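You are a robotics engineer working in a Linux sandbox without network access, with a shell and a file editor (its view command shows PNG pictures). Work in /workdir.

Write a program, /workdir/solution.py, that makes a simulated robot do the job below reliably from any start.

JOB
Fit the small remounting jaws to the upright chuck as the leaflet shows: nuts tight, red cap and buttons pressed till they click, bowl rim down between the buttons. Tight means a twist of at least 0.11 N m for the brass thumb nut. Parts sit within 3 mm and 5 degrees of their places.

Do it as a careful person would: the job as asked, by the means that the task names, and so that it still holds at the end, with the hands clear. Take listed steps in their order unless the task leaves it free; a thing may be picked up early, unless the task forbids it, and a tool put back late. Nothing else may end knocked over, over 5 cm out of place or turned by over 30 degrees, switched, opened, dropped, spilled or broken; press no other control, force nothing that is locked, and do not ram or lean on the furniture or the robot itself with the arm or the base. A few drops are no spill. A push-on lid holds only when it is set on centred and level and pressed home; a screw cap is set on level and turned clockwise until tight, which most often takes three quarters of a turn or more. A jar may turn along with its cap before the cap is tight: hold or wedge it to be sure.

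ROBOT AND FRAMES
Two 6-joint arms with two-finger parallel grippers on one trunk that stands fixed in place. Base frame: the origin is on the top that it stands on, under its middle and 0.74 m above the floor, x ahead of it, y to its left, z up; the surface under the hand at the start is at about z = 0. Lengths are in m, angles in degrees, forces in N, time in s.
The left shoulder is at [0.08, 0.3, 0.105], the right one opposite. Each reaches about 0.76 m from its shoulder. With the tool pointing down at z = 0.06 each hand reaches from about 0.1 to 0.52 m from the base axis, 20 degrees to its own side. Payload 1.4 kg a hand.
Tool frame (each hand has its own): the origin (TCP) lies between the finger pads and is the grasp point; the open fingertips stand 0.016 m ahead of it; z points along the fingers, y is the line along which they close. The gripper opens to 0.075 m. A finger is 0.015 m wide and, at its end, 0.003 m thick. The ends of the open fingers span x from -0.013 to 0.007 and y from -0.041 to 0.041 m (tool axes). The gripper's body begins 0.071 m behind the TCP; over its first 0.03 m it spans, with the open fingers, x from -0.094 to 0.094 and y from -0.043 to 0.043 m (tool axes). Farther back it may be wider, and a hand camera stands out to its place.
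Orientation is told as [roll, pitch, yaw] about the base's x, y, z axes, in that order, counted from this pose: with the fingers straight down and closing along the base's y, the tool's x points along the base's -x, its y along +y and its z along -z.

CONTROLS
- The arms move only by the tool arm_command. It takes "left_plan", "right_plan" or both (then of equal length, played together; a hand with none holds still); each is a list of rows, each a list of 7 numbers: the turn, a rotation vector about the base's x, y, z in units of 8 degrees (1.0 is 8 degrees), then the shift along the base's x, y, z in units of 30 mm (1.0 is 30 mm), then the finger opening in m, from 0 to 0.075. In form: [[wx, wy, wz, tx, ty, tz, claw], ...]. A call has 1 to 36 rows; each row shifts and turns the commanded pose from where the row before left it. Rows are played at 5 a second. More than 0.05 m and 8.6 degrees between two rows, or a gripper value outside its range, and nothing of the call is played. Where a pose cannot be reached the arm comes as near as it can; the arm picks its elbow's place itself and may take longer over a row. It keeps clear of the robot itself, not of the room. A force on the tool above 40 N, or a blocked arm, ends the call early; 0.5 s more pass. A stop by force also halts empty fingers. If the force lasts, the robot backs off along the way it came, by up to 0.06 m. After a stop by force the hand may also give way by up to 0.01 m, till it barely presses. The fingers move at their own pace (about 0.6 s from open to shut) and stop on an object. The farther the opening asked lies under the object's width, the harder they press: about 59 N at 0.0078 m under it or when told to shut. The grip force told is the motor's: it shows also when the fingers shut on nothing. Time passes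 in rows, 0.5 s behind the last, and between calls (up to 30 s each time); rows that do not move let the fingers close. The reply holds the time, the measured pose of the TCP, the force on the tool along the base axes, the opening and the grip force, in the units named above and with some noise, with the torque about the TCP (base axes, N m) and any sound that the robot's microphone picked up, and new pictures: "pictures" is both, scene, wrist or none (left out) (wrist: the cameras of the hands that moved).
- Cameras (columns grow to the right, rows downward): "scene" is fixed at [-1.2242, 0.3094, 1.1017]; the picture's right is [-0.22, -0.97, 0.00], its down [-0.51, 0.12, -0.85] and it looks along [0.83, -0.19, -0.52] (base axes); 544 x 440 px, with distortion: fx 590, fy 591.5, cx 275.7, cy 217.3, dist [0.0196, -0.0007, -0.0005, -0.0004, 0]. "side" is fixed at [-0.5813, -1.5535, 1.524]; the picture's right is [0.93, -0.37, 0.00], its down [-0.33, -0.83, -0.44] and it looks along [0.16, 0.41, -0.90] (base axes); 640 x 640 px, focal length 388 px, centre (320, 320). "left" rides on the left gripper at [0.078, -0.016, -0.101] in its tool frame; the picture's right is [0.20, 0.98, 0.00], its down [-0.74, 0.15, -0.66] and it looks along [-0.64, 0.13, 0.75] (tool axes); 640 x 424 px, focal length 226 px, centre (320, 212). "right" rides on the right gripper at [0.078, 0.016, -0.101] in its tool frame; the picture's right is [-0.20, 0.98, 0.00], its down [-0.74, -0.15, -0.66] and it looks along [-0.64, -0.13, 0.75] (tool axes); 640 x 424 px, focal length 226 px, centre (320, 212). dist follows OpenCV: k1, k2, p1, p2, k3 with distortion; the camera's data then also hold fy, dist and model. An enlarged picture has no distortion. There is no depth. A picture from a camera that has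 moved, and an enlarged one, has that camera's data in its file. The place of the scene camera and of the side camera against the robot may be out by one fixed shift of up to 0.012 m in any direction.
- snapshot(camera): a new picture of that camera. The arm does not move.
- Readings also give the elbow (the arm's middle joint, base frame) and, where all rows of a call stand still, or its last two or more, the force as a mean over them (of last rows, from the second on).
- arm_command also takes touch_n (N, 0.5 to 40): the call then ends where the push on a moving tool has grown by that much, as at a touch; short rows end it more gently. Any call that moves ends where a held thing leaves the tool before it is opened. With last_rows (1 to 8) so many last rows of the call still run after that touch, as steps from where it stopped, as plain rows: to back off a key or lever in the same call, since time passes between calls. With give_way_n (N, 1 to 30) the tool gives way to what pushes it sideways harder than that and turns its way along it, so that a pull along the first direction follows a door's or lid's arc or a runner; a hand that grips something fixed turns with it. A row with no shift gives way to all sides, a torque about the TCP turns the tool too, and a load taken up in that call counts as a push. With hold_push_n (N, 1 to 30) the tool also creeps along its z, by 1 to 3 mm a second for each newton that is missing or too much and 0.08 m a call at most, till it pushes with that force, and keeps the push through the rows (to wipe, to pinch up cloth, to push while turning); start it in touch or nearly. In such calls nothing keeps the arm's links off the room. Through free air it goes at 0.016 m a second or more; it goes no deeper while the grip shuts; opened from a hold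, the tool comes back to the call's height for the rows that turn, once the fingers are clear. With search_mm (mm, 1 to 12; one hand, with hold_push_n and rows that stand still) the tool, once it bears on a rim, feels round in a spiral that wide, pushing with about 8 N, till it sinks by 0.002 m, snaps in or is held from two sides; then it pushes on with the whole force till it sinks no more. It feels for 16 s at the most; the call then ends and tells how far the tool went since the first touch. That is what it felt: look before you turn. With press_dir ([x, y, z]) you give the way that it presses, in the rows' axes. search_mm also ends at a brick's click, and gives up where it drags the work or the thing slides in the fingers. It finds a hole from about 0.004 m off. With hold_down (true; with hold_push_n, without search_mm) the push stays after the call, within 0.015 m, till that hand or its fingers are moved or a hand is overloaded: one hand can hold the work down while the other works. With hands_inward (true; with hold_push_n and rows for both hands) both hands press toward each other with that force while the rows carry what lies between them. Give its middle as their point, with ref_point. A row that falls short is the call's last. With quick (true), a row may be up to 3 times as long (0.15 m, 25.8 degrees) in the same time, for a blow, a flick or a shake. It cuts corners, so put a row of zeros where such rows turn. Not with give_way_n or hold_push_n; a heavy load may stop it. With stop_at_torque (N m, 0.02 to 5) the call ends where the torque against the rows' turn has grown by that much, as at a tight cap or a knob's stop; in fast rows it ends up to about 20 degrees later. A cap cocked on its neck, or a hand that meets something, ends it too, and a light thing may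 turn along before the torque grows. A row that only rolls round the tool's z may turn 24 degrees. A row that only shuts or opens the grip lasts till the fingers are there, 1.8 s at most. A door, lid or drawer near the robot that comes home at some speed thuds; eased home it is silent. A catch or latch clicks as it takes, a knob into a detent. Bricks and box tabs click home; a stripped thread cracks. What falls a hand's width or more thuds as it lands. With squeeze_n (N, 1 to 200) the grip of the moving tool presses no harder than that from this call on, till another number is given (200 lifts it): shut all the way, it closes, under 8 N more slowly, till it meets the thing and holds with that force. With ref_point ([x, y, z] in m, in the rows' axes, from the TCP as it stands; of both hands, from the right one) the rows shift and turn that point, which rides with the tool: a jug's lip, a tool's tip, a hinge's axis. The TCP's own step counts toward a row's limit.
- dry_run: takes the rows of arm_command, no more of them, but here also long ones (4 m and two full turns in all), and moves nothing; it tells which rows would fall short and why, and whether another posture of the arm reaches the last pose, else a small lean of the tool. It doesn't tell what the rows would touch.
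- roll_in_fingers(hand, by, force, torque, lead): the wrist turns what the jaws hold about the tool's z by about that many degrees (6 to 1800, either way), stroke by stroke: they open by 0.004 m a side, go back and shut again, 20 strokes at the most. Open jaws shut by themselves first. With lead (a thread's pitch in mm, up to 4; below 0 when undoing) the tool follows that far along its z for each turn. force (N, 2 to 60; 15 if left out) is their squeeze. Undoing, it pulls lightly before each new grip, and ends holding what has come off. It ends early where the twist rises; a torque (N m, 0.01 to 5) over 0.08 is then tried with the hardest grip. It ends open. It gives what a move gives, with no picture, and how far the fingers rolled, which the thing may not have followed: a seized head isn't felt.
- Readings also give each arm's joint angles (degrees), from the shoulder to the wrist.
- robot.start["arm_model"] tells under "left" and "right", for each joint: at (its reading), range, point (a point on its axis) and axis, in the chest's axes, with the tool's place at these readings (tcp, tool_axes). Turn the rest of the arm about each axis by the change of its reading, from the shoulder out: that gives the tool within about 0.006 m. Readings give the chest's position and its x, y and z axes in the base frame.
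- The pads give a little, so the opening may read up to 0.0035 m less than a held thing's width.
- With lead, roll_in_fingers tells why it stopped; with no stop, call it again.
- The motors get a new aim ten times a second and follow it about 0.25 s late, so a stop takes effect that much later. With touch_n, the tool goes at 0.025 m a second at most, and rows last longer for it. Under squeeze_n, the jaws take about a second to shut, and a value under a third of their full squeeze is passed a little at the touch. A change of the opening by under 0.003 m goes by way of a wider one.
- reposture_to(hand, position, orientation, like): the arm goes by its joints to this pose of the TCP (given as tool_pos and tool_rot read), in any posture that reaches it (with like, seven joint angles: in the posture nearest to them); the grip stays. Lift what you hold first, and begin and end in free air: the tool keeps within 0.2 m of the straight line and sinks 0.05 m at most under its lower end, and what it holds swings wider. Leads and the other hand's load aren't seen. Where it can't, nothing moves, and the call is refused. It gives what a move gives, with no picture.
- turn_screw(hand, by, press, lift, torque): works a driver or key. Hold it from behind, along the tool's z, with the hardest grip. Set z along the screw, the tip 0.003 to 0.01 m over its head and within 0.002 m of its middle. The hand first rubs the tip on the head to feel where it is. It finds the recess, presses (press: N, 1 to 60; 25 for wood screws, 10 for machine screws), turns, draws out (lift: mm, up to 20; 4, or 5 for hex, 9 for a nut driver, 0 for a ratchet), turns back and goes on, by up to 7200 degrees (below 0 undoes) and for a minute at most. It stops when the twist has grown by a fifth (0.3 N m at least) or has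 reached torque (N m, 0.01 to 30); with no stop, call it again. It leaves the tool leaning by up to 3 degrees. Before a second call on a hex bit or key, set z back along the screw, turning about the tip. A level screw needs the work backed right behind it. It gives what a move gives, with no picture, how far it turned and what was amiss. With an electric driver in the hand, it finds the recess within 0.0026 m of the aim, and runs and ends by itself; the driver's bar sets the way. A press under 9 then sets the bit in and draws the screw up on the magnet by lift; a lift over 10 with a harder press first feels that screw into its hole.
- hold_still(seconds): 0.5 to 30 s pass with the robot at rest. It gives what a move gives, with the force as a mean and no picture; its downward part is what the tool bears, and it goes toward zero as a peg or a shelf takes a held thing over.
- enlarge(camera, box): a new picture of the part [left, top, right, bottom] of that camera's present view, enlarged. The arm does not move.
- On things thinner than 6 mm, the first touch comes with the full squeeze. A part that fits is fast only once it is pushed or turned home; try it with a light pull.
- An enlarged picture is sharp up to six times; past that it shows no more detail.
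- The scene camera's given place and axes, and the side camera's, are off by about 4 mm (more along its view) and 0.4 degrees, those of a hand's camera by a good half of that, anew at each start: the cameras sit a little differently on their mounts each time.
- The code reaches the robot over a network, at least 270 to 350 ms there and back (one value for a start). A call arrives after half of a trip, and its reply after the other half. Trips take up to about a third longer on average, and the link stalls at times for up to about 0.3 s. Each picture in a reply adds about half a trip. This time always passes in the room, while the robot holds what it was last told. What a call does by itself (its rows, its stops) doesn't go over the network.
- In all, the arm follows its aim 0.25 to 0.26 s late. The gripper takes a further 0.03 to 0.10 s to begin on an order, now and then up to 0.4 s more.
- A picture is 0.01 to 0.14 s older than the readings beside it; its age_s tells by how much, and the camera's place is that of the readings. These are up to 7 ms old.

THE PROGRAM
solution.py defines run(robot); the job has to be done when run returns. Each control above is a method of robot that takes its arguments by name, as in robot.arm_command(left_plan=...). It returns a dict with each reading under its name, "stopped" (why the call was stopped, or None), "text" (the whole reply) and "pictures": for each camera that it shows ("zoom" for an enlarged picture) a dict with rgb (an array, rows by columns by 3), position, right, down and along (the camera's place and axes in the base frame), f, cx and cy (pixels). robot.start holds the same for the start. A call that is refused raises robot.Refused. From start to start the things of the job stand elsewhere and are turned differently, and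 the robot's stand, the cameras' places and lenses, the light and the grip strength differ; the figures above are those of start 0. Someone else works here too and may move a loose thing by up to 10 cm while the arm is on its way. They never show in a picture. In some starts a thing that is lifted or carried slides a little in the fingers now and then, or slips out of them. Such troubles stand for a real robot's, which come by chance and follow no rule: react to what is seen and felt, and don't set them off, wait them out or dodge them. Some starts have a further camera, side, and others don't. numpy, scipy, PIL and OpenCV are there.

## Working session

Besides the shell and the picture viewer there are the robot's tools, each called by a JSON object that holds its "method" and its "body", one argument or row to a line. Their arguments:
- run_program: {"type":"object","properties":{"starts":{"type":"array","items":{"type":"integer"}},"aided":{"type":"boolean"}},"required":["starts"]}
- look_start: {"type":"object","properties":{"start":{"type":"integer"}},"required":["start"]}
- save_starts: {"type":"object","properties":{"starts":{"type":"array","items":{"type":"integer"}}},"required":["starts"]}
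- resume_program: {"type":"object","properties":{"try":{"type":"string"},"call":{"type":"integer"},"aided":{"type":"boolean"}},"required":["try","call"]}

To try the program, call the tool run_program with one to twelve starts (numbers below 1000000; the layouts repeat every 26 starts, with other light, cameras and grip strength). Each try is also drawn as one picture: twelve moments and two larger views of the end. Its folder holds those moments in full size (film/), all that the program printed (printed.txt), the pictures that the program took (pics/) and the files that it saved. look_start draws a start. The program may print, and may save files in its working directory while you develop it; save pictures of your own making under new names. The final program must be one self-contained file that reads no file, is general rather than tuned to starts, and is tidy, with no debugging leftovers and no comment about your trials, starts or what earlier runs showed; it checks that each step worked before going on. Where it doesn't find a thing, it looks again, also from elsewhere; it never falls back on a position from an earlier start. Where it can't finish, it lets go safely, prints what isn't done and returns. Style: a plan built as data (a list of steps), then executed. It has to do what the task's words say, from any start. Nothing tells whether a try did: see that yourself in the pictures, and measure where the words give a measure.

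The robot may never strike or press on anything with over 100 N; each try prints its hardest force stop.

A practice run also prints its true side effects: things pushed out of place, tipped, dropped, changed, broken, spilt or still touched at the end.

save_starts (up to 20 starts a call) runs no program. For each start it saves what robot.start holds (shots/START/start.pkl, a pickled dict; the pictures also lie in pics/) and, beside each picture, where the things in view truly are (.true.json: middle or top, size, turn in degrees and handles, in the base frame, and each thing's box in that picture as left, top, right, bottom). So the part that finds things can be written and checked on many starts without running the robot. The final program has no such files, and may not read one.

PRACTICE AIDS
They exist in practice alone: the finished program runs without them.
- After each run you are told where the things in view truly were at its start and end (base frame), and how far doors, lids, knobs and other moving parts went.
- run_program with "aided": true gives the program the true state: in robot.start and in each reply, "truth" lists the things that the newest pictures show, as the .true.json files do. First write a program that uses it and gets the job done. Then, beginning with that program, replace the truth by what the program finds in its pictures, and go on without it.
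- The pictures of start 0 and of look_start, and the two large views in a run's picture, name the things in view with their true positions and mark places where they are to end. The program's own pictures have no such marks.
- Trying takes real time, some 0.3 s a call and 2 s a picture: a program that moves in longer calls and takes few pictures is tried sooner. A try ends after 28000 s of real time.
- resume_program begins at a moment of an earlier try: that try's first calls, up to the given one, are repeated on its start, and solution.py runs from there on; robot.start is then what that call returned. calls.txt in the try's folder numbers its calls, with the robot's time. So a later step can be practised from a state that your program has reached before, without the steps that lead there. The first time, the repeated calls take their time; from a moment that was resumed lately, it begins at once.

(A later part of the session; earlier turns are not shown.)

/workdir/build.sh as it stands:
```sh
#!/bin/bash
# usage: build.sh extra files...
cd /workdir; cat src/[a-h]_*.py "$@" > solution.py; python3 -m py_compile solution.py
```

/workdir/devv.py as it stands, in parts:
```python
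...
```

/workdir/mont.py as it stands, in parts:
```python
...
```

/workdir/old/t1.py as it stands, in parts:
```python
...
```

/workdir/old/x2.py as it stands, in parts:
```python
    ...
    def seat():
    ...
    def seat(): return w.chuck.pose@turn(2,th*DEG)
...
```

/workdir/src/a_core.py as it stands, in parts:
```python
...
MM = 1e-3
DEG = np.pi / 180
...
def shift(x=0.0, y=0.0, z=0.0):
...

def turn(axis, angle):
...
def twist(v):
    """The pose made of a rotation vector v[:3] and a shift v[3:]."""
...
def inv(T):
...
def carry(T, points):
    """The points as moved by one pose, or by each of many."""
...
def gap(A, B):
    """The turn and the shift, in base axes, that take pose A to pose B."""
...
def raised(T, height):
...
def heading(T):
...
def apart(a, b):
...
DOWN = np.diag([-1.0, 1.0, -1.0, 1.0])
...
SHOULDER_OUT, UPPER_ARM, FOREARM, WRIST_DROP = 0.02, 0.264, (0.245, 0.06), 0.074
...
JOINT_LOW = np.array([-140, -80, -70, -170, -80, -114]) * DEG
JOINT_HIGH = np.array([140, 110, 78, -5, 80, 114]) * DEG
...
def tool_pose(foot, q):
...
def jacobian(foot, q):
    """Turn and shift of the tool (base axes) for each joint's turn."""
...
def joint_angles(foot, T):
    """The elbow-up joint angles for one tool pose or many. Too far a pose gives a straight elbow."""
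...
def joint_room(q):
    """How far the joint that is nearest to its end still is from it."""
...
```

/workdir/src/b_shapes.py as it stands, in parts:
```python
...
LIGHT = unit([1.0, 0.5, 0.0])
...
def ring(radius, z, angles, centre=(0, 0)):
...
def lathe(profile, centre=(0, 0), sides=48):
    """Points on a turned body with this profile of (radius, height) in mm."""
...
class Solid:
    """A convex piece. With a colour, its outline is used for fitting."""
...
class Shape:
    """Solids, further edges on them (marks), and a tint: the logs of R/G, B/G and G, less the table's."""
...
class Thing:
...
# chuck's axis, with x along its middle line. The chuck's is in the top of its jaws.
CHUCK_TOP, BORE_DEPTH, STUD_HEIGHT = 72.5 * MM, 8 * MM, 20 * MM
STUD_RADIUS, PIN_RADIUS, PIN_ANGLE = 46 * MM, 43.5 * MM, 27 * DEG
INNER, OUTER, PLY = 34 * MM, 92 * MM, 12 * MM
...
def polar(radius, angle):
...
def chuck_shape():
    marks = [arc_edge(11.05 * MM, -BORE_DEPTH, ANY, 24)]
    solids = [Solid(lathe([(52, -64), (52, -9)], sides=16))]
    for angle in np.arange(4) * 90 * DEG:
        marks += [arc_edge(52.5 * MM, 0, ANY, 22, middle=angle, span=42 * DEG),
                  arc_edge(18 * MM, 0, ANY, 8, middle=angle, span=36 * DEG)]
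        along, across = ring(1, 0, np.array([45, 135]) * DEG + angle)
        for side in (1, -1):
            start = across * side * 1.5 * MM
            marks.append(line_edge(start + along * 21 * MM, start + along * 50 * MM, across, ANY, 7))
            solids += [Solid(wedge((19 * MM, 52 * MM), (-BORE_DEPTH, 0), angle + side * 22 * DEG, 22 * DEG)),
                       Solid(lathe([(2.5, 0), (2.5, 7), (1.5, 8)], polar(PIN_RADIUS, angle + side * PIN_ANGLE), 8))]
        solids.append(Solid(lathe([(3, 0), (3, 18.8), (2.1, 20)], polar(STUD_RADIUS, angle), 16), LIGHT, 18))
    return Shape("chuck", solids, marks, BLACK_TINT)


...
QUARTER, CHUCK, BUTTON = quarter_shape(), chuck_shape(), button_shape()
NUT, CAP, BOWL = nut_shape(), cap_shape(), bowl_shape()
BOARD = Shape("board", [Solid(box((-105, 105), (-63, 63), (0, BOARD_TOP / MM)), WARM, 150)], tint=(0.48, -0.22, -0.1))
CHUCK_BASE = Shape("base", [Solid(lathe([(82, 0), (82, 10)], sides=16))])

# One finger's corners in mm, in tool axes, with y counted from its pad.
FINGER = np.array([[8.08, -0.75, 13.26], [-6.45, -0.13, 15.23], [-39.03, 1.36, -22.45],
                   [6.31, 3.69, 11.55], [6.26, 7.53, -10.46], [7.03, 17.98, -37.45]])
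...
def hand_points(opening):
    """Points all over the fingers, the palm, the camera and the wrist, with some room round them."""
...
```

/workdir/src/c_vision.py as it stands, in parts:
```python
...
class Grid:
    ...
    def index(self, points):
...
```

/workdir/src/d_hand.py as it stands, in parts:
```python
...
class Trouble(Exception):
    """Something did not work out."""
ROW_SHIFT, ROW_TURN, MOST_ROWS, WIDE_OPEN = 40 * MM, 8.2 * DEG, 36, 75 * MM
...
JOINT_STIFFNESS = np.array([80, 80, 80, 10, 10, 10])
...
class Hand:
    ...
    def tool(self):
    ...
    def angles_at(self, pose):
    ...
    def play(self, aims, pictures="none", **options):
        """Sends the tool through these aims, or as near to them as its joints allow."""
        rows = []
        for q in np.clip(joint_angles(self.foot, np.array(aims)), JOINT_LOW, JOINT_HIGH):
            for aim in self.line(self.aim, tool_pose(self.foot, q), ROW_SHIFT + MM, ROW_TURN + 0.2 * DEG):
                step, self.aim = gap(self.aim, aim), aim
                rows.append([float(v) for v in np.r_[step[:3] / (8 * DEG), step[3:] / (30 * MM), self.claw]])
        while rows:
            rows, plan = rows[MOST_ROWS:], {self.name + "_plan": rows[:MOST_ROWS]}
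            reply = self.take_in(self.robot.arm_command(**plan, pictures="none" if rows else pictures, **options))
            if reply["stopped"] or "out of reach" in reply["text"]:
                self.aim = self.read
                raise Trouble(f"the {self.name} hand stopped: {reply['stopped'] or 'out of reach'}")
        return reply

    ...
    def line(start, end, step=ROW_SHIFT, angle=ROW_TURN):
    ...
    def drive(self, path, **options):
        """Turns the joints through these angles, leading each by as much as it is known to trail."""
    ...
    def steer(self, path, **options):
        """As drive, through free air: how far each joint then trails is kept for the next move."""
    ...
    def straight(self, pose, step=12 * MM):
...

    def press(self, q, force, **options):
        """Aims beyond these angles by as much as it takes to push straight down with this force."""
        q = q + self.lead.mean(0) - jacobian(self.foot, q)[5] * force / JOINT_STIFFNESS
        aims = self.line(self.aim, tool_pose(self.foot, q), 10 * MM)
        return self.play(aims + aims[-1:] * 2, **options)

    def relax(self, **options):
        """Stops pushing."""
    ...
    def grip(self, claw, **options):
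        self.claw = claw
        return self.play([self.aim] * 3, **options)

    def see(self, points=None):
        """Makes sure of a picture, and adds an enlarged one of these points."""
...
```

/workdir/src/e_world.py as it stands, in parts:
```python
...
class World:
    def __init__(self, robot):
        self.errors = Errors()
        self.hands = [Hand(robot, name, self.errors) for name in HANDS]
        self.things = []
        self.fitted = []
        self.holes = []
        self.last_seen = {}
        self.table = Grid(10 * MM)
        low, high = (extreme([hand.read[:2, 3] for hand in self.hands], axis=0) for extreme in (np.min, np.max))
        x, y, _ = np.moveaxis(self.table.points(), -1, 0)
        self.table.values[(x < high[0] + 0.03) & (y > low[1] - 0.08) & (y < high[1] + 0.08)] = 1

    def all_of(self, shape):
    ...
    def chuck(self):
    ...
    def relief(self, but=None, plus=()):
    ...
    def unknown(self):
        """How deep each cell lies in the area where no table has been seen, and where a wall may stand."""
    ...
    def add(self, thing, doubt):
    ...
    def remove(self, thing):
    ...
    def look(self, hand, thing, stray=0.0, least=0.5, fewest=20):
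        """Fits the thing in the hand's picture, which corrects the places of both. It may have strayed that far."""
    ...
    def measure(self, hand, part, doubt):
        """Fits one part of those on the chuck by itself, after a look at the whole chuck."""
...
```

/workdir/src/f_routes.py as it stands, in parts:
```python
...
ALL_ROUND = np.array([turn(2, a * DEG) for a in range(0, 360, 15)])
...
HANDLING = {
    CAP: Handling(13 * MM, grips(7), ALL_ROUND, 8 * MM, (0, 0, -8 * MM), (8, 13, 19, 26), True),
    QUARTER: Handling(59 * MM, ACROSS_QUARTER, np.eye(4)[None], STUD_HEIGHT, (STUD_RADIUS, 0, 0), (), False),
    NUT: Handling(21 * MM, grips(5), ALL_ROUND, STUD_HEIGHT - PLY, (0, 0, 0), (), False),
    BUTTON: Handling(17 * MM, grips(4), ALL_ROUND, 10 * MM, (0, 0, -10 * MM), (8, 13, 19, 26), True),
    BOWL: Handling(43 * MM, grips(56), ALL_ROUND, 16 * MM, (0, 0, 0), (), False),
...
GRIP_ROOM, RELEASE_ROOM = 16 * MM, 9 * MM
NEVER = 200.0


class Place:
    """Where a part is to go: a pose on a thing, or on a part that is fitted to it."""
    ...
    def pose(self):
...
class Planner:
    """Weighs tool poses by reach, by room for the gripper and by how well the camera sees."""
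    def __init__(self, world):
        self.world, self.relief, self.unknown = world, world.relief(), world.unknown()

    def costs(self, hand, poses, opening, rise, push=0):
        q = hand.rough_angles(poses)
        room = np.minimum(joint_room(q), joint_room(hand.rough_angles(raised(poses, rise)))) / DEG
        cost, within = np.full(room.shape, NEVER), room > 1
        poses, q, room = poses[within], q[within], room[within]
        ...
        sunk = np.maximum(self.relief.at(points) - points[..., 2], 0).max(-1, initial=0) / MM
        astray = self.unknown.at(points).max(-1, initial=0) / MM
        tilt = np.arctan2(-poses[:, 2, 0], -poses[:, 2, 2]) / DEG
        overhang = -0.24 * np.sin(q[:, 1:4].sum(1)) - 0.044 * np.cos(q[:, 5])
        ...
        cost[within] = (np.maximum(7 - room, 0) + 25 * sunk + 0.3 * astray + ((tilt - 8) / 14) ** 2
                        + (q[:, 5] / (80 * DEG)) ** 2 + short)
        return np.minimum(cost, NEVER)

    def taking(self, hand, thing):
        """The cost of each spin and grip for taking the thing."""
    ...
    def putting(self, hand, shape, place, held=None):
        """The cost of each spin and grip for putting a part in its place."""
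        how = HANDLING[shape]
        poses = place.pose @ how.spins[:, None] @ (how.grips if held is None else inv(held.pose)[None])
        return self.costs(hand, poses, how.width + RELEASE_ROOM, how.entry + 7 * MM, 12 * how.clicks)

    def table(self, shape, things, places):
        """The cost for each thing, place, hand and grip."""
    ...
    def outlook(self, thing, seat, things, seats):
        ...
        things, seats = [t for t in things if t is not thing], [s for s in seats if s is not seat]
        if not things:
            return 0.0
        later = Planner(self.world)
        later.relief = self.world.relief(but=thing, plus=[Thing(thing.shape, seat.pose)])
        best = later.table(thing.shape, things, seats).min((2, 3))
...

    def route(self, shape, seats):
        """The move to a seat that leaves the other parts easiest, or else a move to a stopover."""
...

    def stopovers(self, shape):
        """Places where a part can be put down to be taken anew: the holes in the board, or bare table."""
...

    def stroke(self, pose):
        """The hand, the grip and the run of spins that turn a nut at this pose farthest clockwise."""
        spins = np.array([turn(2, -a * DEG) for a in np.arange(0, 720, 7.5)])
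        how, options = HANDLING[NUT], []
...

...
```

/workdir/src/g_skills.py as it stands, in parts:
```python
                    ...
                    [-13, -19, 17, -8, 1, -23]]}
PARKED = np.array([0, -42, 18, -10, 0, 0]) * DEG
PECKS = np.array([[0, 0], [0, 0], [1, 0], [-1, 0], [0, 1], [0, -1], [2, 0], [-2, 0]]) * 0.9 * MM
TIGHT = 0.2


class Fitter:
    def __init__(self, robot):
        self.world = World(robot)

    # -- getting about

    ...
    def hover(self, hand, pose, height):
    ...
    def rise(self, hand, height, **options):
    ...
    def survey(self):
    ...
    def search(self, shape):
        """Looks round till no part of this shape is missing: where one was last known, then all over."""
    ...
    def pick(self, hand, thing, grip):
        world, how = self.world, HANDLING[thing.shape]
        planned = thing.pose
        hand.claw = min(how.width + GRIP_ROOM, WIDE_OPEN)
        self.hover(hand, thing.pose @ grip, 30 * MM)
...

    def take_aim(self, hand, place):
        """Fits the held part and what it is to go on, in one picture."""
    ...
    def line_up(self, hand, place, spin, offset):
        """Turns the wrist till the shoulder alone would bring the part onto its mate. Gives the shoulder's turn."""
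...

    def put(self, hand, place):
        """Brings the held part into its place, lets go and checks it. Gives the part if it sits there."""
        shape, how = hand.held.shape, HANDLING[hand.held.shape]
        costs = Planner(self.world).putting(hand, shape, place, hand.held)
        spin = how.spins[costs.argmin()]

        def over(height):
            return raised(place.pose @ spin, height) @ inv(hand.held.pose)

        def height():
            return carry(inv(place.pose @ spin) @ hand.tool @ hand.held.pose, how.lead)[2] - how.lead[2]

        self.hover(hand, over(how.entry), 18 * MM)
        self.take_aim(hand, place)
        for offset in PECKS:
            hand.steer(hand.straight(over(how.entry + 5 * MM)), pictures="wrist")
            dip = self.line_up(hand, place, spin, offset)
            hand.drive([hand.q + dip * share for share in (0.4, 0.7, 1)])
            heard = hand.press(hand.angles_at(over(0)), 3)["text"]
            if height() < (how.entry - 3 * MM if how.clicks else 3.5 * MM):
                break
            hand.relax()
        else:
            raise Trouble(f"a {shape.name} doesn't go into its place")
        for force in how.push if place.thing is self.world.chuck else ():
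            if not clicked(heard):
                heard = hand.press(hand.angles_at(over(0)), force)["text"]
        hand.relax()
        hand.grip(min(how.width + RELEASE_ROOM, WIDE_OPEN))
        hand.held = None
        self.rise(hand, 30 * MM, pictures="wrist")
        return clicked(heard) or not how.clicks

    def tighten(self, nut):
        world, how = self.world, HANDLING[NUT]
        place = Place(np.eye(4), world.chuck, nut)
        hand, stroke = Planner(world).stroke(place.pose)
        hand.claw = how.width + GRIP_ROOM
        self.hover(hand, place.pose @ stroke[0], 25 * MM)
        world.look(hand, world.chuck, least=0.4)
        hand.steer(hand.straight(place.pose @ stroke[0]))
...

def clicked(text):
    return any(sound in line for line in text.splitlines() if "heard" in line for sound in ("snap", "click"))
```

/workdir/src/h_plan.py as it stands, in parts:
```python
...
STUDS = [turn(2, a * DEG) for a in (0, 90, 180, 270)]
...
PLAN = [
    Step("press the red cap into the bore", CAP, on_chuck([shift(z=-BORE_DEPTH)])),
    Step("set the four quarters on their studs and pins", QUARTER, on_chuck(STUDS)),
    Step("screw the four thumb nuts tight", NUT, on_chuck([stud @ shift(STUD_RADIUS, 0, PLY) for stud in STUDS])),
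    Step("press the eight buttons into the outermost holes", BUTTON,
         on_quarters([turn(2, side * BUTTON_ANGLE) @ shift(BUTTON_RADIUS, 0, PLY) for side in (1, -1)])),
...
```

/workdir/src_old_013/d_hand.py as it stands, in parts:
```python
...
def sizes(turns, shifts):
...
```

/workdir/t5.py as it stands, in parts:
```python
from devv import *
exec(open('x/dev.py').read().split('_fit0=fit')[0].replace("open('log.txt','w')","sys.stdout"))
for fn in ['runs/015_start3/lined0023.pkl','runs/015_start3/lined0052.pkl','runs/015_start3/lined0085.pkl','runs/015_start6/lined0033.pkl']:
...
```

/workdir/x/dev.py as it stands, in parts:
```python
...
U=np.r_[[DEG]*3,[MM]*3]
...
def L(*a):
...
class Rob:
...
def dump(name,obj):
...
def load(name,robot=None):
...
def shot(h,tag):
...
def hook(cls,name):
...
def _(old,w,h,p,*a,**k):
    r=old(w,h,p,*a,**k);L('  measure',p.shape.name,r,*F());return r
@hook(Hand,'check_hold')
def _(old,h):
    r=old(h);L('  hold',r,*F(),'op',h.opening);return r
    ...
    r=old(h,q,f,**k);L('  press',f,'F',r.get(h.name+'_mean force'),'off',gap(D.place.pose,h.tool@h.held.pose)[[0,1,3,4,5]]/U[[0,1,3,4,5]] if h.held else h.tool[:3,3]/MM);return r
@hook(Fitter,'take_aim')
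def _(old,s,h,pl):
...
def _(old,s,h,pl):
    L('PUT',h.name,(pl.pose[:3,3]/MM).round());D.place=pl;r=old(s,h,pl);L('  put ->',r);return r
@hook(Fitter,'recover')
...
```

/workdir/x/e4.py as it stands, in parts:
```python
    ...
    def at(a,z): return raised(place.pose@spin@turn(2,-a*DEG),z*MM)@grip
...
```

View /workdir/v/studs.png

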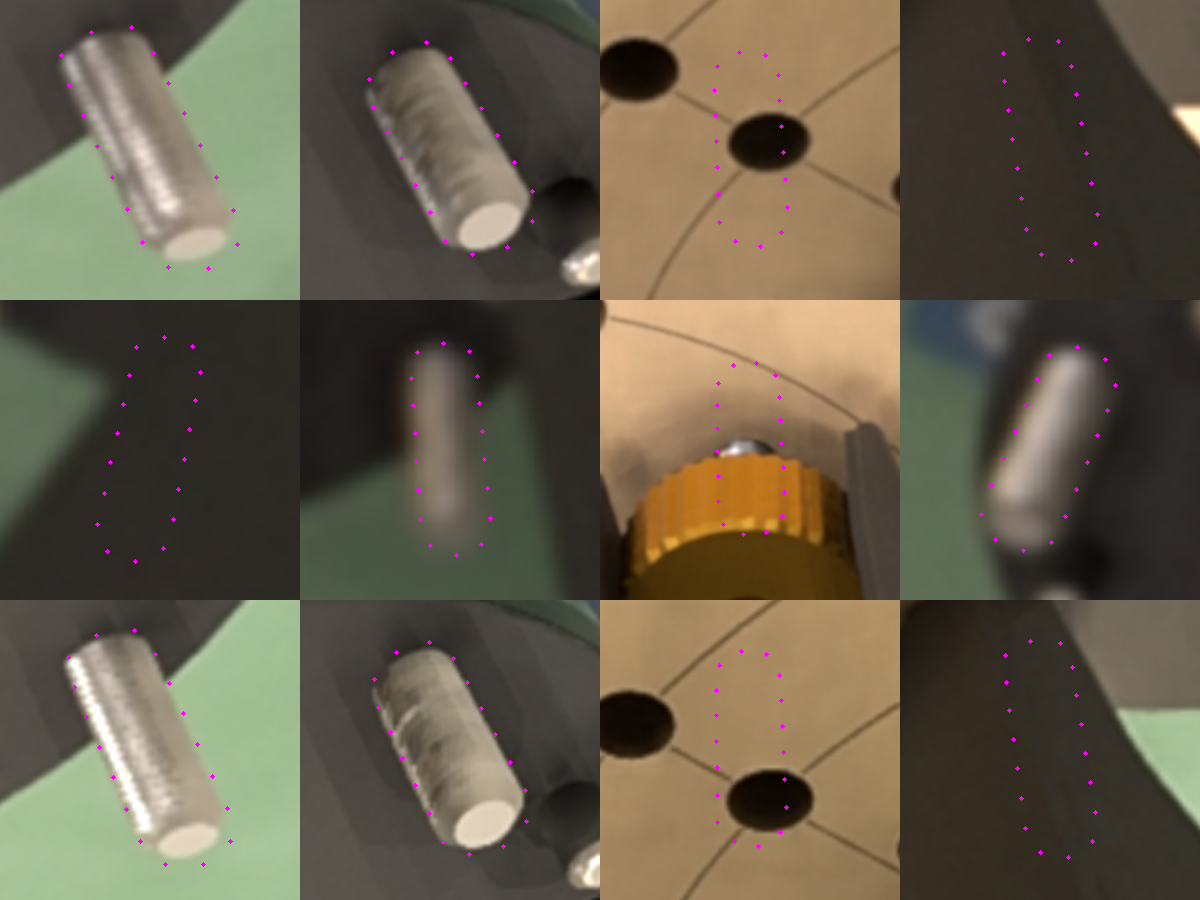

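```bash
cd /workdir && python3 - <<'EOF'
import re
def sub(fn,a,b):
    s=open(fn).read();assert s.count(a)==1,(fn,a,s.count(a));open(fn,'w').write(s.replace(a,b))
B='src/b_shapes.py'
sub(B,'''        solids.append(Solid(lathe([(3, 0), (3, 18.8), (2.1, 20)], polar(STUD_RADIUS, angle), 16), LIGHT, 18))''',
'''        stud = lathe([(2.9, 0.4), (2.9, 17.7), (1.9, STUD_HEIGHT / MM)], polar(STUD_RADIUS, angle), 16)
        solids.append(Solid(stud, LIGHT, 16))''')
sub(B,'8 * MM, 20 * MM','8 * MM, 19.2 * MM')
sub(B,'''CHUCK_BASE = Shape("base", [Solid(lathe([(82, 0), (82, 10)], sides=16))])
''','''CHUCK_BASE = Shape("base", [Solid(lathe([(82, 0), (82, 10)], sides=16))])
ARM_FOOT = Shape("foot", [Solid(lathe([(r, 0), (r, top)], sides=16)) for r, top in ((100, 170), (72, 350))])
MAST = Shape("mast", [Solid(lathe([(60, 0), (60, 700)], sides=16))])
''')
D='src/d_hand.py'
sub(D,'''        rows = []
        for q in np.clip(joint_angles(self.foot, np.array(aims)), JOINT_LOW, JOINT_HIGH):
            for aim in self.line(self.aim, tool_pose(self.foot, q), ROW_SHIFT + MM, ROW_TURN + 0.2 * DEG):
''','''        rows, pace = [], 3.05 if options.get("quick") else 1.03
        for q in np.clip(joint_angles(self.foot, np.array(aims)), JOINT_LOW, JOINT_HIGH):
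            for aim in self.line(self.aim, tool_pose(self.foot, q), ROW_SHIFT * pace, ROW_TURN * pace):
''')
sub(D,'''    def press(self, q, force, **options):
        """Aims beyond these angles by as much as it takes to push straight down with this force."""
        q = q + self.lead.mean(0) - jacobian(self.foot, q)[5] * force / JOINT_STIFFNESS
        aims = self.line(self.aim, tool_pose(self.foot, q), 10 * MM)
        return self.play(aims + aims[-1:] * 2, **options)
''','''    def beyond(self, pose, force):
        """The aim at which the tool, if it is held at this pose, pushes straight down with this force."""
        q = self.angles_at(pose)
        return tool_pose(self.foot, q + self.lead.mean(0) - jacobian(self.foot, q)[5] * force / JOINT_STIFFNESS)

    def press(self, pose, force, **options):
        aims = self.line(self.aim, self.beyond(pose, force), 10 * MM)
        return self.play(aims + aims[-1:] * 2, **options)

    def follow(self, poses, force, **options):
        aims = [self.beyond(pose, force) for pose in poses]
        return self.play(aims + aims[-1:], **options)
''')
sub(D,"return self.play([self.aim] * 3, **options)","return self.play([self.aim] * 2, **options)")
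E='src/e_world.py'
sub(E,'''        self.last_seen = {}
''','''        self.last_seen = {}
        self.failures = []
''')
F='src/f_routes.py'
sub(F,'''        self.world, self.relief, self.unknown = world, world.relief(), world.unknown()
''','''        self.world, self.unknown = world, world.unknown()
        self.robot = [Thing(MAST, np.eye(4))] + [Thing(ARM_FOOT, shift(*hand.foot[:2])) for hand in world.hands]
        self.relief = world.relief(plus=self.robot)
''')
sub(F,'''        astray = self.unknown.at(points).max(-1, initial=0) / MM
''','''        elbow = SHOULDER_OUT + UPPER_ARM * np.sin(q[:, 1]) - 0.05
        elbow = hand.foot + ring(elbow, 0, q[:, 0])
        astray = np.maximum(self.unknown.at(points).max(-1, initial=0), self.unknown.at(elbow)) / MM
        failed = sum(np.exp(-(((q - angles) / (12 * DEG)) ** 2).sum(1))
                     for who, angles in self.world.failures if who is hand)
''')
sub(F,"+ (q[:, 5] / (80 * DEG)) ** 2 + short)","+ (q[:, 5] / (80 * DEG)) ** 2 + short + 10 * failed)")
sub(F,'''        return self.costs(hand, poses, how.width + RELEASE_ROOM, how.entry + 7 * MM, 12 * how.clicks)
''','''        costs = self.costs(hand, poses, how.width + RELEASE_ROOM, how.entry + 7 * MM, 12 * how.clicks)
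        return np.max([np.roll(costs, k, axis=0) for k in range(len(FIRST_TURN) * (shape is NUT) + 1)], axis=0)
''')
sub(F,'''NEVER = 200.0
''','''FIRST_TURN = ALL_ROUND[:-7:-1]
NEVER = 200.0
''')
sub(F,"plus=[Thing(thing.shape, seat.pose)])","plus=self.robot + [Thing(thing.shape, seat.pose)])")
sub(F,'''        if not things:
            return 0.0''','''        if not things or not seats:
            return 0.0''')
sub(F,'''    def stopovers(self, shape):''','''    def place_for(self, hand, seats):
        """The best seat for what the hand holds, or else the best stopover."""
        shape = hand.held.shape
        for places in (seats, self.stopovers(shape)):
            costs = [self.putting(hand, shape, place, hand.held).min() for place in places]
            if min(costs, default=NEVER) < NEVER:
                return places[np.argmin(costs)]
        raise Trouble(f"there is no place for a {shape.name} as it is held")

    def stopovers(self, shape):''')
sub(F,"np.arange(0, 720, 7.5)","np.arange(0, 720, 7.5)")
G='src/g_skills.py'
sub(G,"PARKED = np.array([0, -42, 18, -10, 0, 0]) * DEG","PARKED = np.array([0, -10, -45, -50, 0, 0]) * DEG")
sub(G,"TIGHT = 0.2\n","THREAD_START, PITCH = 6 * MM, 1 * MM\nNUT_SQUEEZE, NUT_OPEN, TIGHT = 35, 40 * MM, 0.2\n")
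s=open(G).read()
a=s.index("    def put(self, hand, place):");b=s.index("def clicked(text):")
s=s[:a]+'''    def put(self, hand, place):
        """Brings the held part into its place and lets go. Tells whether it was heard to click."""
        shape, how = hand.held.shape, HANDLING[hand.held.shape]
        spin = how.spins[Planner(self.world).putting(hand, shape, place, hand.held).argmin()]
        fitting = place.thing is self.world.chuck
        rest = THREAD_START * (shape is NUT and fitting)

        def over(height, turned=np.eye(4)):
            return raised(place.pose @ spin @ turned, height) @ inv(hand.held.pose)

        def height():
            return carry(inv(place.pose @ spin) @ hand.tool @ hand.held.pose, how.lead)[2] - how.lead[2] - rest

        self.goal = hand, hand.angles_at(over(0))
        self.hover(hand, over(how.entry), 18 * MM)
        self.take_aim(hand, place)
        for offset in PECKS:
            hand.steer(hand.straight(over(how.entry + 5 * MM)), pictures="wrist")
            dip = self.line_up(hand, place, spin, offset)
            hand.drive([hand.q + dip * share for share in (0.4, 0.7, 1)])
            heard = hand.press(over(rest), 3)["text"]
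            if height() < (how.entry - 3 * MM if how.clicks else 3.5 * MM):
                break
            hand.relax()
        else:
            raise Trouble(f"a {shape.name} doesn't go into its place")
        for force in how.push * fitting:
            if not clicked(heard):
                heard = hand.press(over(0), force)["text"]
        if rest:
            hand.follow([over(rest, turned) for turned in FIRST_TURN], 3)
            hand.press(over(rest, FIRST_TURN[-1]), -4)
            if height() > 3 * MM:
                raise Trouble("a nut didn't take the thread")
        hand.relax()
        hand.grip(min(how.width + RELEASE_ROOM, WIDE_OPEN))
        hand.held = None
        self.rise(hand, 30 * MM, pictures="wrist")
        return clicked(heard)

    def tighten(self, nut, seat):
        """Turns the nut down stroke by stroke, till it holds against a twist."""
        world, height = self.world, THREAD_START
        hand, stroke = Planner(world).stroke(seat.pose)
        self.goal = hand, hand.angles_at(seat.pose @ stroke[0])

        def holds(angle):
            reply = hand.follow([raised(seat.pose @ turn(2, -angle * DEG) @ stroke[0], height)] * 2, 0)
            return reply[hand.name + "_moment"][2] > TIGHT

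        hand.claw = NUT_OPEN
        self.hover(hand, seat.pose @ stroke[0], 25 * MM)
        hand.see(carry(seat.pose, NUT.points))
        world.look(hand, world.chuck, least=0.4)
        hand.steer(hand.straight(raised(seat.pose @ stroke[0], height)))
        sweep = np.unique(np.r_[np.arange(0, len(stroke), 3), len(stroke) - 1])
        advance = PITCH * (len(stroke) - 1) * STROKE_STEP / (2 * np.pi)
        for _ in range(int(1.5 * THREAD_START / advance) + 2):
            hand.grip(0, squeeze_n=NUT_SQUEEZE)
            if abs(hand.opening - HANDLING[NUT].width) > 3 * MM:
                raise Trouble("the fingers missed a nut")
            if height < 2.5 * PITCH and holds(5) and holds(8):
                break
            height = max(height - advance, 0)
            poses = raised(seat.pose @ stroke[sweep], height)
            hand.follow(poses[1:], 1, quick=True)
            hand.grip(NUT_OPEN)
            hand.follow(poses[-2::-1], 0, quick=True)
        else:
            raise Trouble("a nut doesn't get tight")
        hand.relax()
        hand.grip(NUT_OPEN)
        nut.pose = seat.within
        self.rise(hand, 30 * MM, pictures="wrist")
        for quarter in world.fitted:
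            if quarter.shape is QUARTER and apart(quarter.centre, nut.centre) < 25 * MM:
                quarter.pose = turn(2, heading(quarter.pose))
        world.look(hand, world.chuck, least=0.4)

    # -- the steps of the job

    def fit_parts(self, shape, seats):
        world, troubles = self.world, 0
        seats = list(seats)
        while seats:
            try:
                hand = next((hand for hand in world.hands if hand.held), None)
                if hand:
                    place = Planner(world).place_for(hand, seats)
                else:
                    self.search(shape)
                    hand, thing, grip, place = Planner(world).route(shape, seats)
                    self.pick(hand, thing, grip)
                self.put(hand, place)
                if place in seats:
                    part = Thing(shape, raised(inv(world.chuck.pose) @ place.pose, THREAD_START * (shape is NUT)))
                    hand.see(carry(place.pose, shape.points))
                    world.fitted.append(part)
                    world.look(hand, world.chuck, least=0.4)
                    world.measure(hand, part, sizes(3, 1))
                    seats.remove(place)
                    if shape is NUT:
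                        self.tighten(part, place)
                else:
                    world.add(Thing(shape, place.pose), sizes([0.2, 0.2, 1], [1.5, 1.5, 0.3]))
            except Trouble as trouble:
                troubles += 1
                print("Trying again:", trouble)
                if troubles > 6:
                    raise
                self.recover()

    def recover(self):
        self.world.failures += [self.goal] * bool(self.goal)
        self.goal = None
        for hand in self.world.hands:
            if hand.held and hand.opening < HANDLING[hand.held.shape].width - 5 * MM:
                self.world.last_seen[hand.held.shape] = hand.tool[:3, 3] * [1, 1, 0]
                hand.held = None
            if not hand.held and hand.claw == 0:
                hand.grip(min(hand.opening + RELEASE_ROOM, WIDE_OPEN))


'''+s[b:]
open(G,'w').write(s)
sub(G,'''        self.world = World(robot)
''','''        self.world = World(robot)
        self.goal = None
''')
sub(G,'''        planned = thing.pose
''','''        planned, self.goal = thing.pose, (hand, hand.angles_at(thing.pose @ grip))
''')
sub(F,"spins = np.array([turn(2, -a * DEG) for a in np.arange(0, 720, 7.5)])","spins = np.array([turn(2, -a) for a in np.arange(0, 4 * np.pi, STROKE_STEP)])")
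sub(F,"FIRST_TURN = ALL_ROUND[:-7:-1]","FIRST_TURN, STROKE_STEP = ALL_ROUND[:-7:-1], 7.5 * DEG")
sub(F,"STUD_HEIGHT - PLY, (0, 0, 0)","STUD_HEIGHT - PLY, (0, 0, 0)")
s=open('x/dev.py').read()
s=s.replace('''@hook(Fitter,'take_aim')''','''@hook(Hand,'follow')
def _(old,h,poses,f,**k):
    r=old(h,poses,f,**k)
    if len(poses)==2 or f: L('  follow',len(poses),f,'off',gap(poses[-1],h.tool)[2:]/U[2:],'M',r[h.name+'_moment'][2],'op',h.opening)
    return r
@hook(Fitter,'tighten')
def _(old,s,n,pl):
    h,st=Planner(s.world).stroke(pl.pose);L('TIGHTEN',h.name,len(st)*7.5,'tilt %.0f'%(np.arctan2(-st[0,2,0],-st[0,2,2])/DEG));old(s,n,pl);shot(h,'tight')
@hook(Fitter,'take_aim')''')
s=s.replace("r=old(s,h,pl);L('  put ->',r);return r","r=old(s,h,pl);L('  put ->',r);return r")
s=s.replace("r=old(w,h,p,*a,**k);L('  measure',p.shape.name,r,*F());return r","r=old(w,h,p,*a,**k);L('  measure',p.shape.name,r,*F())\n    if a[0][0]>DEG: shot(h,'put')\n    return r")
open('x/dev.py','w').write(s)
EOF
cat > x/e1.py <<'EOF'
# short experiment: cap, one quarter, its nut, its two buttons
def run(robot):
    try:
        f=Fitter(Rob(robot));w=f.world;f.survey();c=w.chuck
        st=STUDS[int(c.pose[0,3]*1e5)%4]
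        f.fit_parts(CAP,PLAN[0].seats(w))
        f.fit_parts(QUARTER,[Place(st,c)])
        f.fit_parts(NUT,[Place(st@shift(STUD_RADIUS,0,PLY),c)])
        f.fit_parts(BUTTON,PLAN[3].seats(w))
    except Exception:
        import traceback;L(traceback.format_exc())
    L('END real %.0f s, pictures %d'%(_tm.time()-D.t0,D.pics))
EOF
./build.sh x/dev.py x/e1.py && python3 t2.py 0 3 6 9
```

```text
0 [ 0.36 -0.14]  cap:R5(0,0)  qua:R12(0,0) L34(3,3) R12(0,0) R5(1,0)  nut:R5(0,0)[r5/232] R12(0,0)[r5/232] R20(0,1)[r5/240] R27(1,2)[r5/232]  but:R12(0,0) R12(0,0) R20(0,0) R20(0,0) R20(0,0) L20(0,0) L12(0,1) L20(0,0)  bow:L34(3,3) 3s
3 [ 0.29 -0.11]  cap:R5(0,0)  qua:R5(0,0) R5(1,0) R12(6,0) FAIL 1  nut:R5(0,0)[r5/232] R12(0,0)[r5/240] R20(0,1)[r5/232] L20(1,1)[r5/232]  but:R12(0,0) R20(0,0) R20(0,0) L20(0,0) L20(0,0) L12(0,0) L12(0,0) L12(0,0)  bow:L27(1,1) 3s
6 [ 0.35 -0.07]  cap:R5(0,0)  qua:L12(0,0) R12(1,0) R5(1,0) R5(0,0)  nut:R12(0,0)[r5/232] R20(0,1)[r5/232] L12(0,0)[r5/232] L20(1,1)[r5/240]  but:R5(0,0) R12(0,0) R5(0,0) L12(0,0) R12(0,0) L12(0,0) L12(0,0) L12(0,0)  bow:L27(1,1) 3s
9 [ 0.34 -0.17]  cap:R5(0,0)  qua:R5(1,0) R5(1,0) R12(0,0) R5(0,0)  nut:R5(0,0)[r5/232] R12(0,0)[r5/232] R20(0,1)[r5/240] R20(0,1)[r5/240]  but:R12(0,0) R12(0,0) R12(0,0) R12(0,0) R20(0,0) L20(0,0) L20(0,0) L20(0,0)  bow:L41(5,5) 3s
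```

```bash
cd /workdir && python3 - <<'EOF'
s=open('src/b_shapes.py').read()
s=s.replace('MAST = Shape("mast", [Solid(lathe([(60, 0), (60, 700)], sides=16))])','MAST = Shape("mast", [Solid(lathe([(r, 0), (r, top)], sides=16)) for r, top in ((55, 95), (42, 700))])')
open('src/b_shapes.py','w').write(s)
EOF
python3 t2.py 0 1 2 3 4 5 6 7 8 9 10 11 | sed 's/but:.*bow/ bow/'
```

```text
0 [ 0.36 -0.14]  cap:R5(0,0)  qua:R12(0,0) L34(3,3) R12(0,0) R5(1,0)  nut:R5(0,0)[r5/232] R12(0,0)[r5/232] R20(0,1)[r5/240] R27(1,2)[r5/232]   bow:L34(3,3) 3s
1 [ 0.34 -0.17]  cap:R5(0,0)  qua:R5(0,0) R5(1,0) R20(0,1) R5(1,0)  nut:R5(0,0)[r5/240] R5(0,0)[r5/232] R5(0,0)[r5/232] R12(0,0)[r5/232]   bow:L41(5,5) 2s
2 [ 0.29 -0.16]  cap:R5(0,0)  qua:R5(3,0) R-5(1,1) R5(0,0) R5(0,0)  nut:R5(0,0)[r5/232] R5(0,0)[r5/240] R5(0,0)[r5/240] R5(0,0)[r5/232]   bow:L34(3,3) 3s
3 [ 0.29 -0.11]  cap:R5(0,0)  qua:R5(0,0) R5(1,0) R12(6,0) FAIL 1  nut:R5(0,0)[r5/232] R12(0,0)[r5/240] R20(0,1)[r5/232] L20(1,1)[r5/232]   bow:L27(1,1) 2s
4 [ 0.34 -0.16]  cap:R5(0,0)  qua:R12(3,1) R-5(0,1) R5(0,0) FAIL 1  nut:R5(0,0)[r5/240] R5(0,0)[r5/232] R12(0,0)[r5/240] R20(0,1)[r5/232]   bow:L34(3,3) 3s
5 [ 0.34 -0.16]  cap:R5(0,0)  qua:R5(0,0) R12(3,0) R5(0,0) R5(0,0)  nut:R5(0,0)[r5/232] R12(0,0)[r5/240] R20(0,1)[r5/232] R27(1,2)[r5/232]   bow:L41(5,5) 3s
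6 [ 0.35 -0.07]  cap:R5(0,0)  qua:L12(0,0) R12(1,0) R5(1,0) R5(0,0)  nut:R12(0,0)[r5/232] R20(0,1)[r5/232] L12(0,0)[r5/232] L20(1,1)[r5/240]   bow:L27(1,1) 3s
7 [ 0.34 -0.06]  cap:R12(0,0)  qua:L12(0,0) R12(0,0) R5(0,0) R5(1,0)  nut:R20(0,1)[r5/232] L12(0,0)[l5/232] L20(1,1)[r12/187] L12(0,0)[r5/232]   bow:L27(1,1) 2s
8 [ 0.36 -0.15]  cap:R5(0,0)  qua:R5(0,0) R5(0,1) R5(1,0) R-5(0,0)  nut:R5(0,0)[r5/240] R12(0,0)[r5/232] R20(0,1)[r5/232] R27(1,2)[r5/240]   bow:L41(5,5) 2s
9 [ 0.34 -0.17]  cap:R5(0,0)  qua:R5(1,0) R5(1,0) R12(0,0) R5(0,0)  nut:R5(0,0)[r5/232] R12(0,0)[r5/232] R20(0,1)[r5/240] R20(0,1)[r5/240]   bow:L41(5,5) 2s
10 [ 0.34 -0.06]  cap:R5(0,0)  qua:R12(1,0) R5(0,0) L12(0,0) R5(0,0)  nut:R20(0,1)[r5/240] L12(0,0)[r5/232] L12(0,0)[r5/232] L20(1,2)[r5/232]   bow:L20(0,1) 2s
11 [ 0.34 -0.07]  cap:R12(0,0)  qua:R5(0,0) L12(0,0) R12(0,0) R5(4,0)  nut:R12(0,0)[r5/240] L20(0,1)[r5/232] L27(1,2)[r5/232] L20(0,1)[r5/232]   bow:L27(1,1) 2s
```

```bash
cd /workdir && cat > t6.py <<'EOF'
from t1 import *
import io,contextlib
for s in (3,4):
    with contextlib.redirect_stdout(io.StringIO()): w=survey(s)
    P=Planner(w);c=w.chuck;S=[Place(turn(2,a*DEG),c) for a in (0,90,180,270)]
    print(s,c.pose[:3,3],heading(c.pose)/DEG)
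    for t in w.all_of(QUARTER):
        print(t.centre,round(heading(t.pose)/DEG),[P.taking(h,t).min().round(1) for h in w.hands],P.table(QUARTER,[t],S).min((0,2,3)))
    print([[P.putting(h,QUARTER,p).min().round(1) for h in w.hands] for p in S])
    print(len(P.stopovers(QUARTER)))
EOF
python3 t6.py
```

```text
3 [ 0.29 -0.11  0.07] -0.7481274734363819
[0.44 0.07 0.01] 0 [np.float64(6.3), np.float64(6.2)] [ 7.8  10.35  9.41  8.02]
[ 0.39 -0.26  0.01] 21 [np.float64(200.0), np.float64(0.5)] [2.26 1.29 1.21 1.9 ]
[ 0.21 -0.36  0.01] 92 [np.float64(200.0), np.float64(200.0)] [200. 200. 200. 200.]
[ 0.17 -0.04  0.01] -119 [np.float64(0.1), np.float64(0.7)] [2.63 1.46 1.38 1.82]
[[np.float64(0.8), np.float64(0.2)], [np.float64(0.2), np.float64(0.1)], [np.float64(0.4), np.float64(0.1)], [np.float64(2.1), np.float64(0.0)]]
64
4 [ 0.34 -0.16  0.07] 0.7458220302930285
[ 0.45 -0.11  0.01] -37 [np.float64(9.2), np.float64(2.2)] [  4.47 200.     5.94   3.46]
[ 0.18 -0.14  0.01] -39 [np.float64(0.2), np.float64(0.9)] [  8.53   4.9    3.97 200.  ]
[ 0.45 -0.42  0.01] -165 [np.float64(200.0), np.float64(0.2)] [1.9  3.06 2.6  0.75]
[ 0.21 -0.36  0.01] -130 [np.float64(200.0), np.float64(200.0)] [200. 200. 200. 200.]
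[[np.float64(3.5), np.float64(0.4)], [np.float64(1.5), np.float64(0.1)], [np.float64(1.9), np.float64(0.2)], [np.float64(200.0), np.float64(0.0)]]
64
```

```bash
cd /workdir && cat > x/e3.py <<'EOF'
def run(robot):
    R=Rob(robot);f=Fitter(R);w=f.world;rng=np.random.default_rng(1)
    out=[]
    def rows(h,poses,c):
        a=h.aim;r=[]
        for T in poses:
            g=gap(a,T);a=T;r.append([float(v) for v in np.r_[g[:3]/(8*DEG),g[3:]/.03,c]])
        return r
    h=w.hands[1]
    for i in range(900):
        z=rng.uniform(.005,.07) if i%3 else rng.uniform(.07,.15);tilt=rng.uniform(-18,40)*DEG;c=(.075,.035)[i%2]
        a=rng.uniform(-60,60)*DEG;d=np.array([np.cos(a),np.sin(a),0]);p0=h.foot*[1,1,0]+.26*d;p1=h.foot*[1,1,0]+.06*d
        O=turn(2,a+rng.uniform(-125,125)*DEG)@turn(1,-tilt)@DOWN
        T=np.array([shift(*(p0+(p1-p0)*s+[0,0,z]))@O for s in np.linspace(0,1,34)])
        if joint_room(joint_angles(h.foot,T[:8])).min()<0: continue
        try: r=robot.dry_run(right_plan=rows(h,[raised(T[0],.03)]+list(T),c))
        except robot.Refused as e: L('refused',e);continue
        out.append((c,h.foot,T,r['text']))
    _pk.dump(out,open('dry.pkl','wb'))
EOF
./build.sh x/dev.py x/e3.py
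```

```text
(no output)
```

{"method": "run_program", "body": {
  "starts": [2]
}}

```text
start 2: the program ran to its end; ended at 281 s after 804 calls; force stops 0; side effects: none; picture: runs/022_start2/film.png
truly, at the start (base frame, m): small plywood quarter middle [0.206, -0.359, 0.006], turned -135.0 degrees; small plywood quarter middle [0.36, -0.408, 0.006], turned -87.0 degrees; small plywood quarter middle [0.451, -0.36, 0.006], turned -90.0 degrees; small plywood quarter middle [0.432, -0.072, 0.006], turned -78.0 degrees; rough ash bowl middle [0.469, 0.211, 0.032], turned -54.0 degrees; leaflet middle [0.597, -0.13, 0.133], turned -89.0 degrees; button board middle [0.231, 0.051, 0.009], turned -67.0 degrees; padauk wedge middle [0.313, -0.615, 0.012], turned -90.0 degrees; maple wedge middle [0.243, -0.615, 0.012], turned -90.0 degrees; walnut floor disc middle [0.453, -0.65, 0.012], turned -90.0 degrees; maple wedge middle [0.313, -0.7, 0.012], turned -90.0 degrees; walnut wedge middle [0.243, -0.7, 0.012], turned -90.0 degrees
truly, at the end (base frame, m): small plywood quarter middle [0.206, -0.359, 0.006], turned -135.0 degrees; small plywood quarter middle [0.36, -0.408, 0.006], turned -87.0 degrees; small plywood quarter middle [0.451, -0.36, 0.006], turned -90.0 degrees; small plywood quarter middle [0.432, -0.072, 0.006], turned -78.0 degrees; rough ash bowl middle [0.469, 0.211, 0.032], turned -54.0 degrees; leaflet middle [0.597, -0.13, 0.133], turned -89.0 degrees; button board middle [0.231, 0.051, 0.009], turned -67.0 degrees; padauk wedge middle [0.313, -0.615, 0.012], turned -90.0 degrees; maple wedge middle [0.243, -0.615, 0.012], turned -90.0 degrees; walnut floor disc middle [0.453, -0.65, 0.012], turned -90.0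 degrees; maple wedge middle [0.313, -0.7, 0.012], turned -90.0 degrees; walnut wedge middle [0.243, -0.7, 0.012], turned -90.0 degrees
```

```bash
cd /workdir && cat > t4.py <<'EOF'
from devv import *
import re,collections
from scipy.optimize import least_squares,differential_evolution
o=pickle.load(open('runs/022_start2/dry.pkl','rb'))
S=[];cnt=collections.Counter()
for c,foot,T,text in o:
    m=re.search(r'\(row (\d+): ([^;]*); short by ([\d.]+)',text)
    cnt[m[2] if m else 'none']+=1
    if not m or 'body' not in m[2]: continue
    k=int(m[1])-2
    if k<1: continue
    P=T[k-1].copy();P[:3,3]+=.5*(T[k]-T[k-1])[:3,3]
    S.append((c,P,joint_angles(foot,P)))
print(cnt)
pickle.dump((foot,S),open('v/self.pkl','wb'))
rows=[]
for c,P,q in S:
    pts=carry(P,hand_points(c));d=apart(pts,foot);i=d.argmin()
    rows.append((round(d[i]*1e3),round(pts[i,2]*1e3),*(hand_points(c)[i]/MM).round().astype(int),int(c*1e3),round(apart(P[:3,3],foot)*1e3),round(P[2,3]*1e3),round(np.arctan2(-P[2,0],-P[2,2])/DEG),*(q/DEG).round().astype(int)))
rows=np.array(sorted(rows,reverse=True));print(len(rows));print(rows[::8])
EOF
python3 t4.py
```

```text
Counter({"the arm would meet the robot's body": 715, 'joint 4 at its end (1 is at the shoulder)': 76, 'joint 6 at its end (1 is at the shoulder)': 9, 'none': 3, 'joint 4, 6 at its end (1 is at the shoulder)': 1})
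715
[[114  65 -22 ... -40  -9  80]
 [100  74  -2 ... -34  16  88]
 [ 87  89 -34 ... -32   6 -86]
 ...
 [  6 196 101 ...  -9  -3  12]
 [  4 281  12 ... -24  -9 -29]
 [  2 163 117 ... -24   3  -9]]
```

```bash
cd /workdir && sed -i 's/^o=pickle/np.set_printoptions(threshold=9999)\no=pickle/; s/rows\[::8\]/rows[::14]/' t4.py && python3 t4.py
```

```text
Counter({"the arm would meet the robot's body": 715, 'joint 4 at its end (1 is at the shoulder)': 76, 'joint 6 at its end (1 is at the shoulder)': 9, 'none': 3, 'joint 4, 6 at its end (1 is at the shoulder)': 1})
715
[[ 114   65  -22   54  -60   35  172   10   -9   80  -16   57  -40   -9   80]
 [  89   75   18   54  -60   35  142   13  -18   71   -8   55  -35  -14   50]
 [  82   73  -22  -54  -60   35  136   10   10  -40  -28   61  -34  -10  -86]
 [  77  118   18  -54  -60   35  136   61    7  -68  -30   50  -24   -6  -63]
 [  76   90  -62   54  -60   35  148   30    0   -6  -30   58  -28    0  102]
 [  75   76    7   66  -62   75  148   22   23   46  -30   59  -36   23   74]
 [  73   80  -42   54  -60   35  130   10   19    6  -26   60  -28   18  108]
 [  70  134  -42  -54  -60   35  124   63   21  -39  -32   50  -14  -21 -104]
 [  69   85   18  -54  -60   35  130   30   11   47  -32   58  -31  -10  -62]
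 [  68   95  -74  -66  -62   75  148   51  -13  -86  -30   57  -25   13  -84]
 [  67   69   18   54  -60   35  124   14   11  -28  -32   62  -33   11   73]
 [  65  123  -34   66  -62   75  136   58    4   -7  -32   52  -19    4   97]
 [  64  146  101   42  -81   35  112   43  -14   41  -16   52  -24   -8   36]
 [  64  100    7   66  -62   75  130   37   -6   18  -27   56  -27   -6   67]
 [  63  148  -22  -54  -60   35  118   86    3  -43  -36   47  -12   -3  -81]
 [  62  271   12   50 -240   35  130   41   14  -40  -34   56  -30   12   58]
 [  61  121   18   54  -60   35  118   61    0  -38  -29   51  -21    0   50]
 [  60  122  -34   66  -62   75  130   57    5    7  -34   53  -19    5   93]
 [  59  130    7  -66  -62   75  130   82   34   -5  -32   48  -10  -34 -101]
 [  58  174  -42  -54  -60   35  118  109    8  -52  -36   42   -5   -8  -99]
 [  58   72  -34   66  -62   75  124    6    9   18  -31   63  -32    9   89]
 [  57   81  117   14 -102   35  202   27   21  -35  -23   55  -53    1    3]
 [  55  159  -42   54  -60   35  118  110  -14   93  -35   46   -6  -13   71]
 [  54  136    7   66  -62   75  118   78   16   45  -36   49  -13   16   88]
 [  53  126   18   54  -60   35  124   85   32   25  -41   51  -15   31   79]
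 [  51  248   12  -50 -240   35  105    9    4   32  -30   63  -35   -2  -38]
 [  50  123   12  -50 -130   75  130   30   39   22  -42   65  -29  -39  -81]
 [  48  166  101   42  -81   75   99   61  -15  -19  -18   49  -18   -8   30]
 [  47  173   18  -54  -60   35  105  114    5    5  -35   41   -8   -4  -55]
 [  46  112  117   28 -102   75  184   37   12   -2  -19   50  -43    2   10]
 [  45   84  117   42 -102   35  178    8   12   10  -17   55  -49    5   25]
 [  43  164  117    0 -102   35  124   32  -17    8   -1   43  -25    0    2]
 [  41  240   12  -50 -240   75  112    6   11   52  -35   65  -37   -8  -48]
 [  40  257   12   50 -240   75  130   34   19  -18  -39   60  -34   14   46]
 [  40  103  117   42 -102   75  196   64   27  -49  -32   52  -46    8   17]
 [  38  360   12  -50 -240   35   99  125    9  -23  -38   39   -6   -7  -54]
 [  37  126  117    0 -102   35  166   40    7   12  -18   49  -38    0    0]
 [  35  286   12   50 -240   35  142   85   30  -11  -46   52  -28   22   45]
 [  34  140  117   42 -102   75  148   29   -5  -42   -9   46  -33   -1   12]
 [  33  117  117  -28 -102   75  172   46   14   -9  -24   51  -40   -2   -7]
 [  31  136  117   42 -102   35  160   40    3  -50  -15   47  -34    1   14]
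 [  29  329   12   50 -240   35   99   94    9   22  -39   46  -14    6   39]
 [  27  166  117   42 -102   75  136   48   -8   63  -10   44  -25   -2   13]
 [  25  174  101  -42  -81   35   93   72  -13  -46  -19   46  -15    5  -23]
 [  23  107  101  -42  -81   75   93   31    3  -29  -33   59  -28   -1  -21]
 [  21  146  101   42  -81   35  118  139   35   32  -55   43  -16   23   37]
 [  17  209   12  -50 -130   35   87   92   21  -23  -53   51  -14  -13  -38]
 [  14  369   12   50 -240   35   87  137   12   -9  -42   37   -4    9   43]
 [  12   59  117  -42 -102   75  166   36   33  -35  -46   65  -49  -14  -23]
 [   9  191  117   14 -102   35  112   74   -8  -34  -18   43  -18   -1    6]
 [   6  122  117  -42 -102   35  148   74   23   50  -42   53  -33   -7  -16]
 [   1  166  117   28 -102   35  148  114   22   33  -39   43  -25    4   11]]
```

```bash
cd /workdir && cat > t7.py <<'EOF'
from devv import *
from scipy.optimize import least_squares
foot,S=pickle.load(open('v/self.pkl','rb'))
P=np.array([s[1] for s in S]);Q=np.array([s[2] for s in S])
def clear(p,K):
    B=p[:4*K].reshape(K,4)*MM;top=p[-1]*MM
    pts=carry(P,np.vstack([B[:,:3],B[:,:3]*[1,-1,1]]))
    d=np.hypot(apart(pts,foot),np.maximum(pts[...,2]-top,0))-np.r_[B[:,3],B[:,3]]
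    return d.min(1)/MM
rng=np.random.default_rng(0)
for K in (2,3,4,5):
    best=None
    for i in range(25):
        p0=np.r_[np.c_[rng.uniform(-90,100,K),rng.uniform(0,40,K),rng.uniform(-180,-40,K),rng.uniform(60,110,K)].ravel(),120]
        r=least_squares(clear,p0,args=(K,),loss='soft_l1',f_scale=3,max_nfev=60)
        if best is None or r.cost<best.cost: best=r
    e=clear(best.x,K);print(K,best.x.round(),'sd %.1f'%e.std(),np.percentile(e,[0,1,5,50,95,99,100]).round(1))
EOF
python3 t7.py
```

```text
2 [ 99. -18. -88.  70. -19.  26. -44. 107.  93.] sd 11.2 [-38.7 -33.2 -21.3  -0.2  17.5  30.2  39.6]
3 [242. 898. -83. 790. 100.  19. -90.  68. -19.  26. -45. 106.  96.] sd 10.0 [-38.7 -32.5 -20.7  -0.3  13.4  19.9  39.8]
4 [ -17.  -30.  -42.  102.  179. -954. -465.  912.  110.   30. -101.   56.  119.  -39.  -22.   29.   94.] sd 8.8 [-35.4 -27.5 -14.   -0.2  12.9  18.5  31.2]
5 [ 119.   39.  -22.   29.  112.  -31. -102.   54.    8.   45.    8.   65.   98.  649. -290.  554.  -18.   38.  -53.   95.   95.] sd 8.1 [-35.4 -28.2 -13.7  -0.   11.3  18.   33.6]
```

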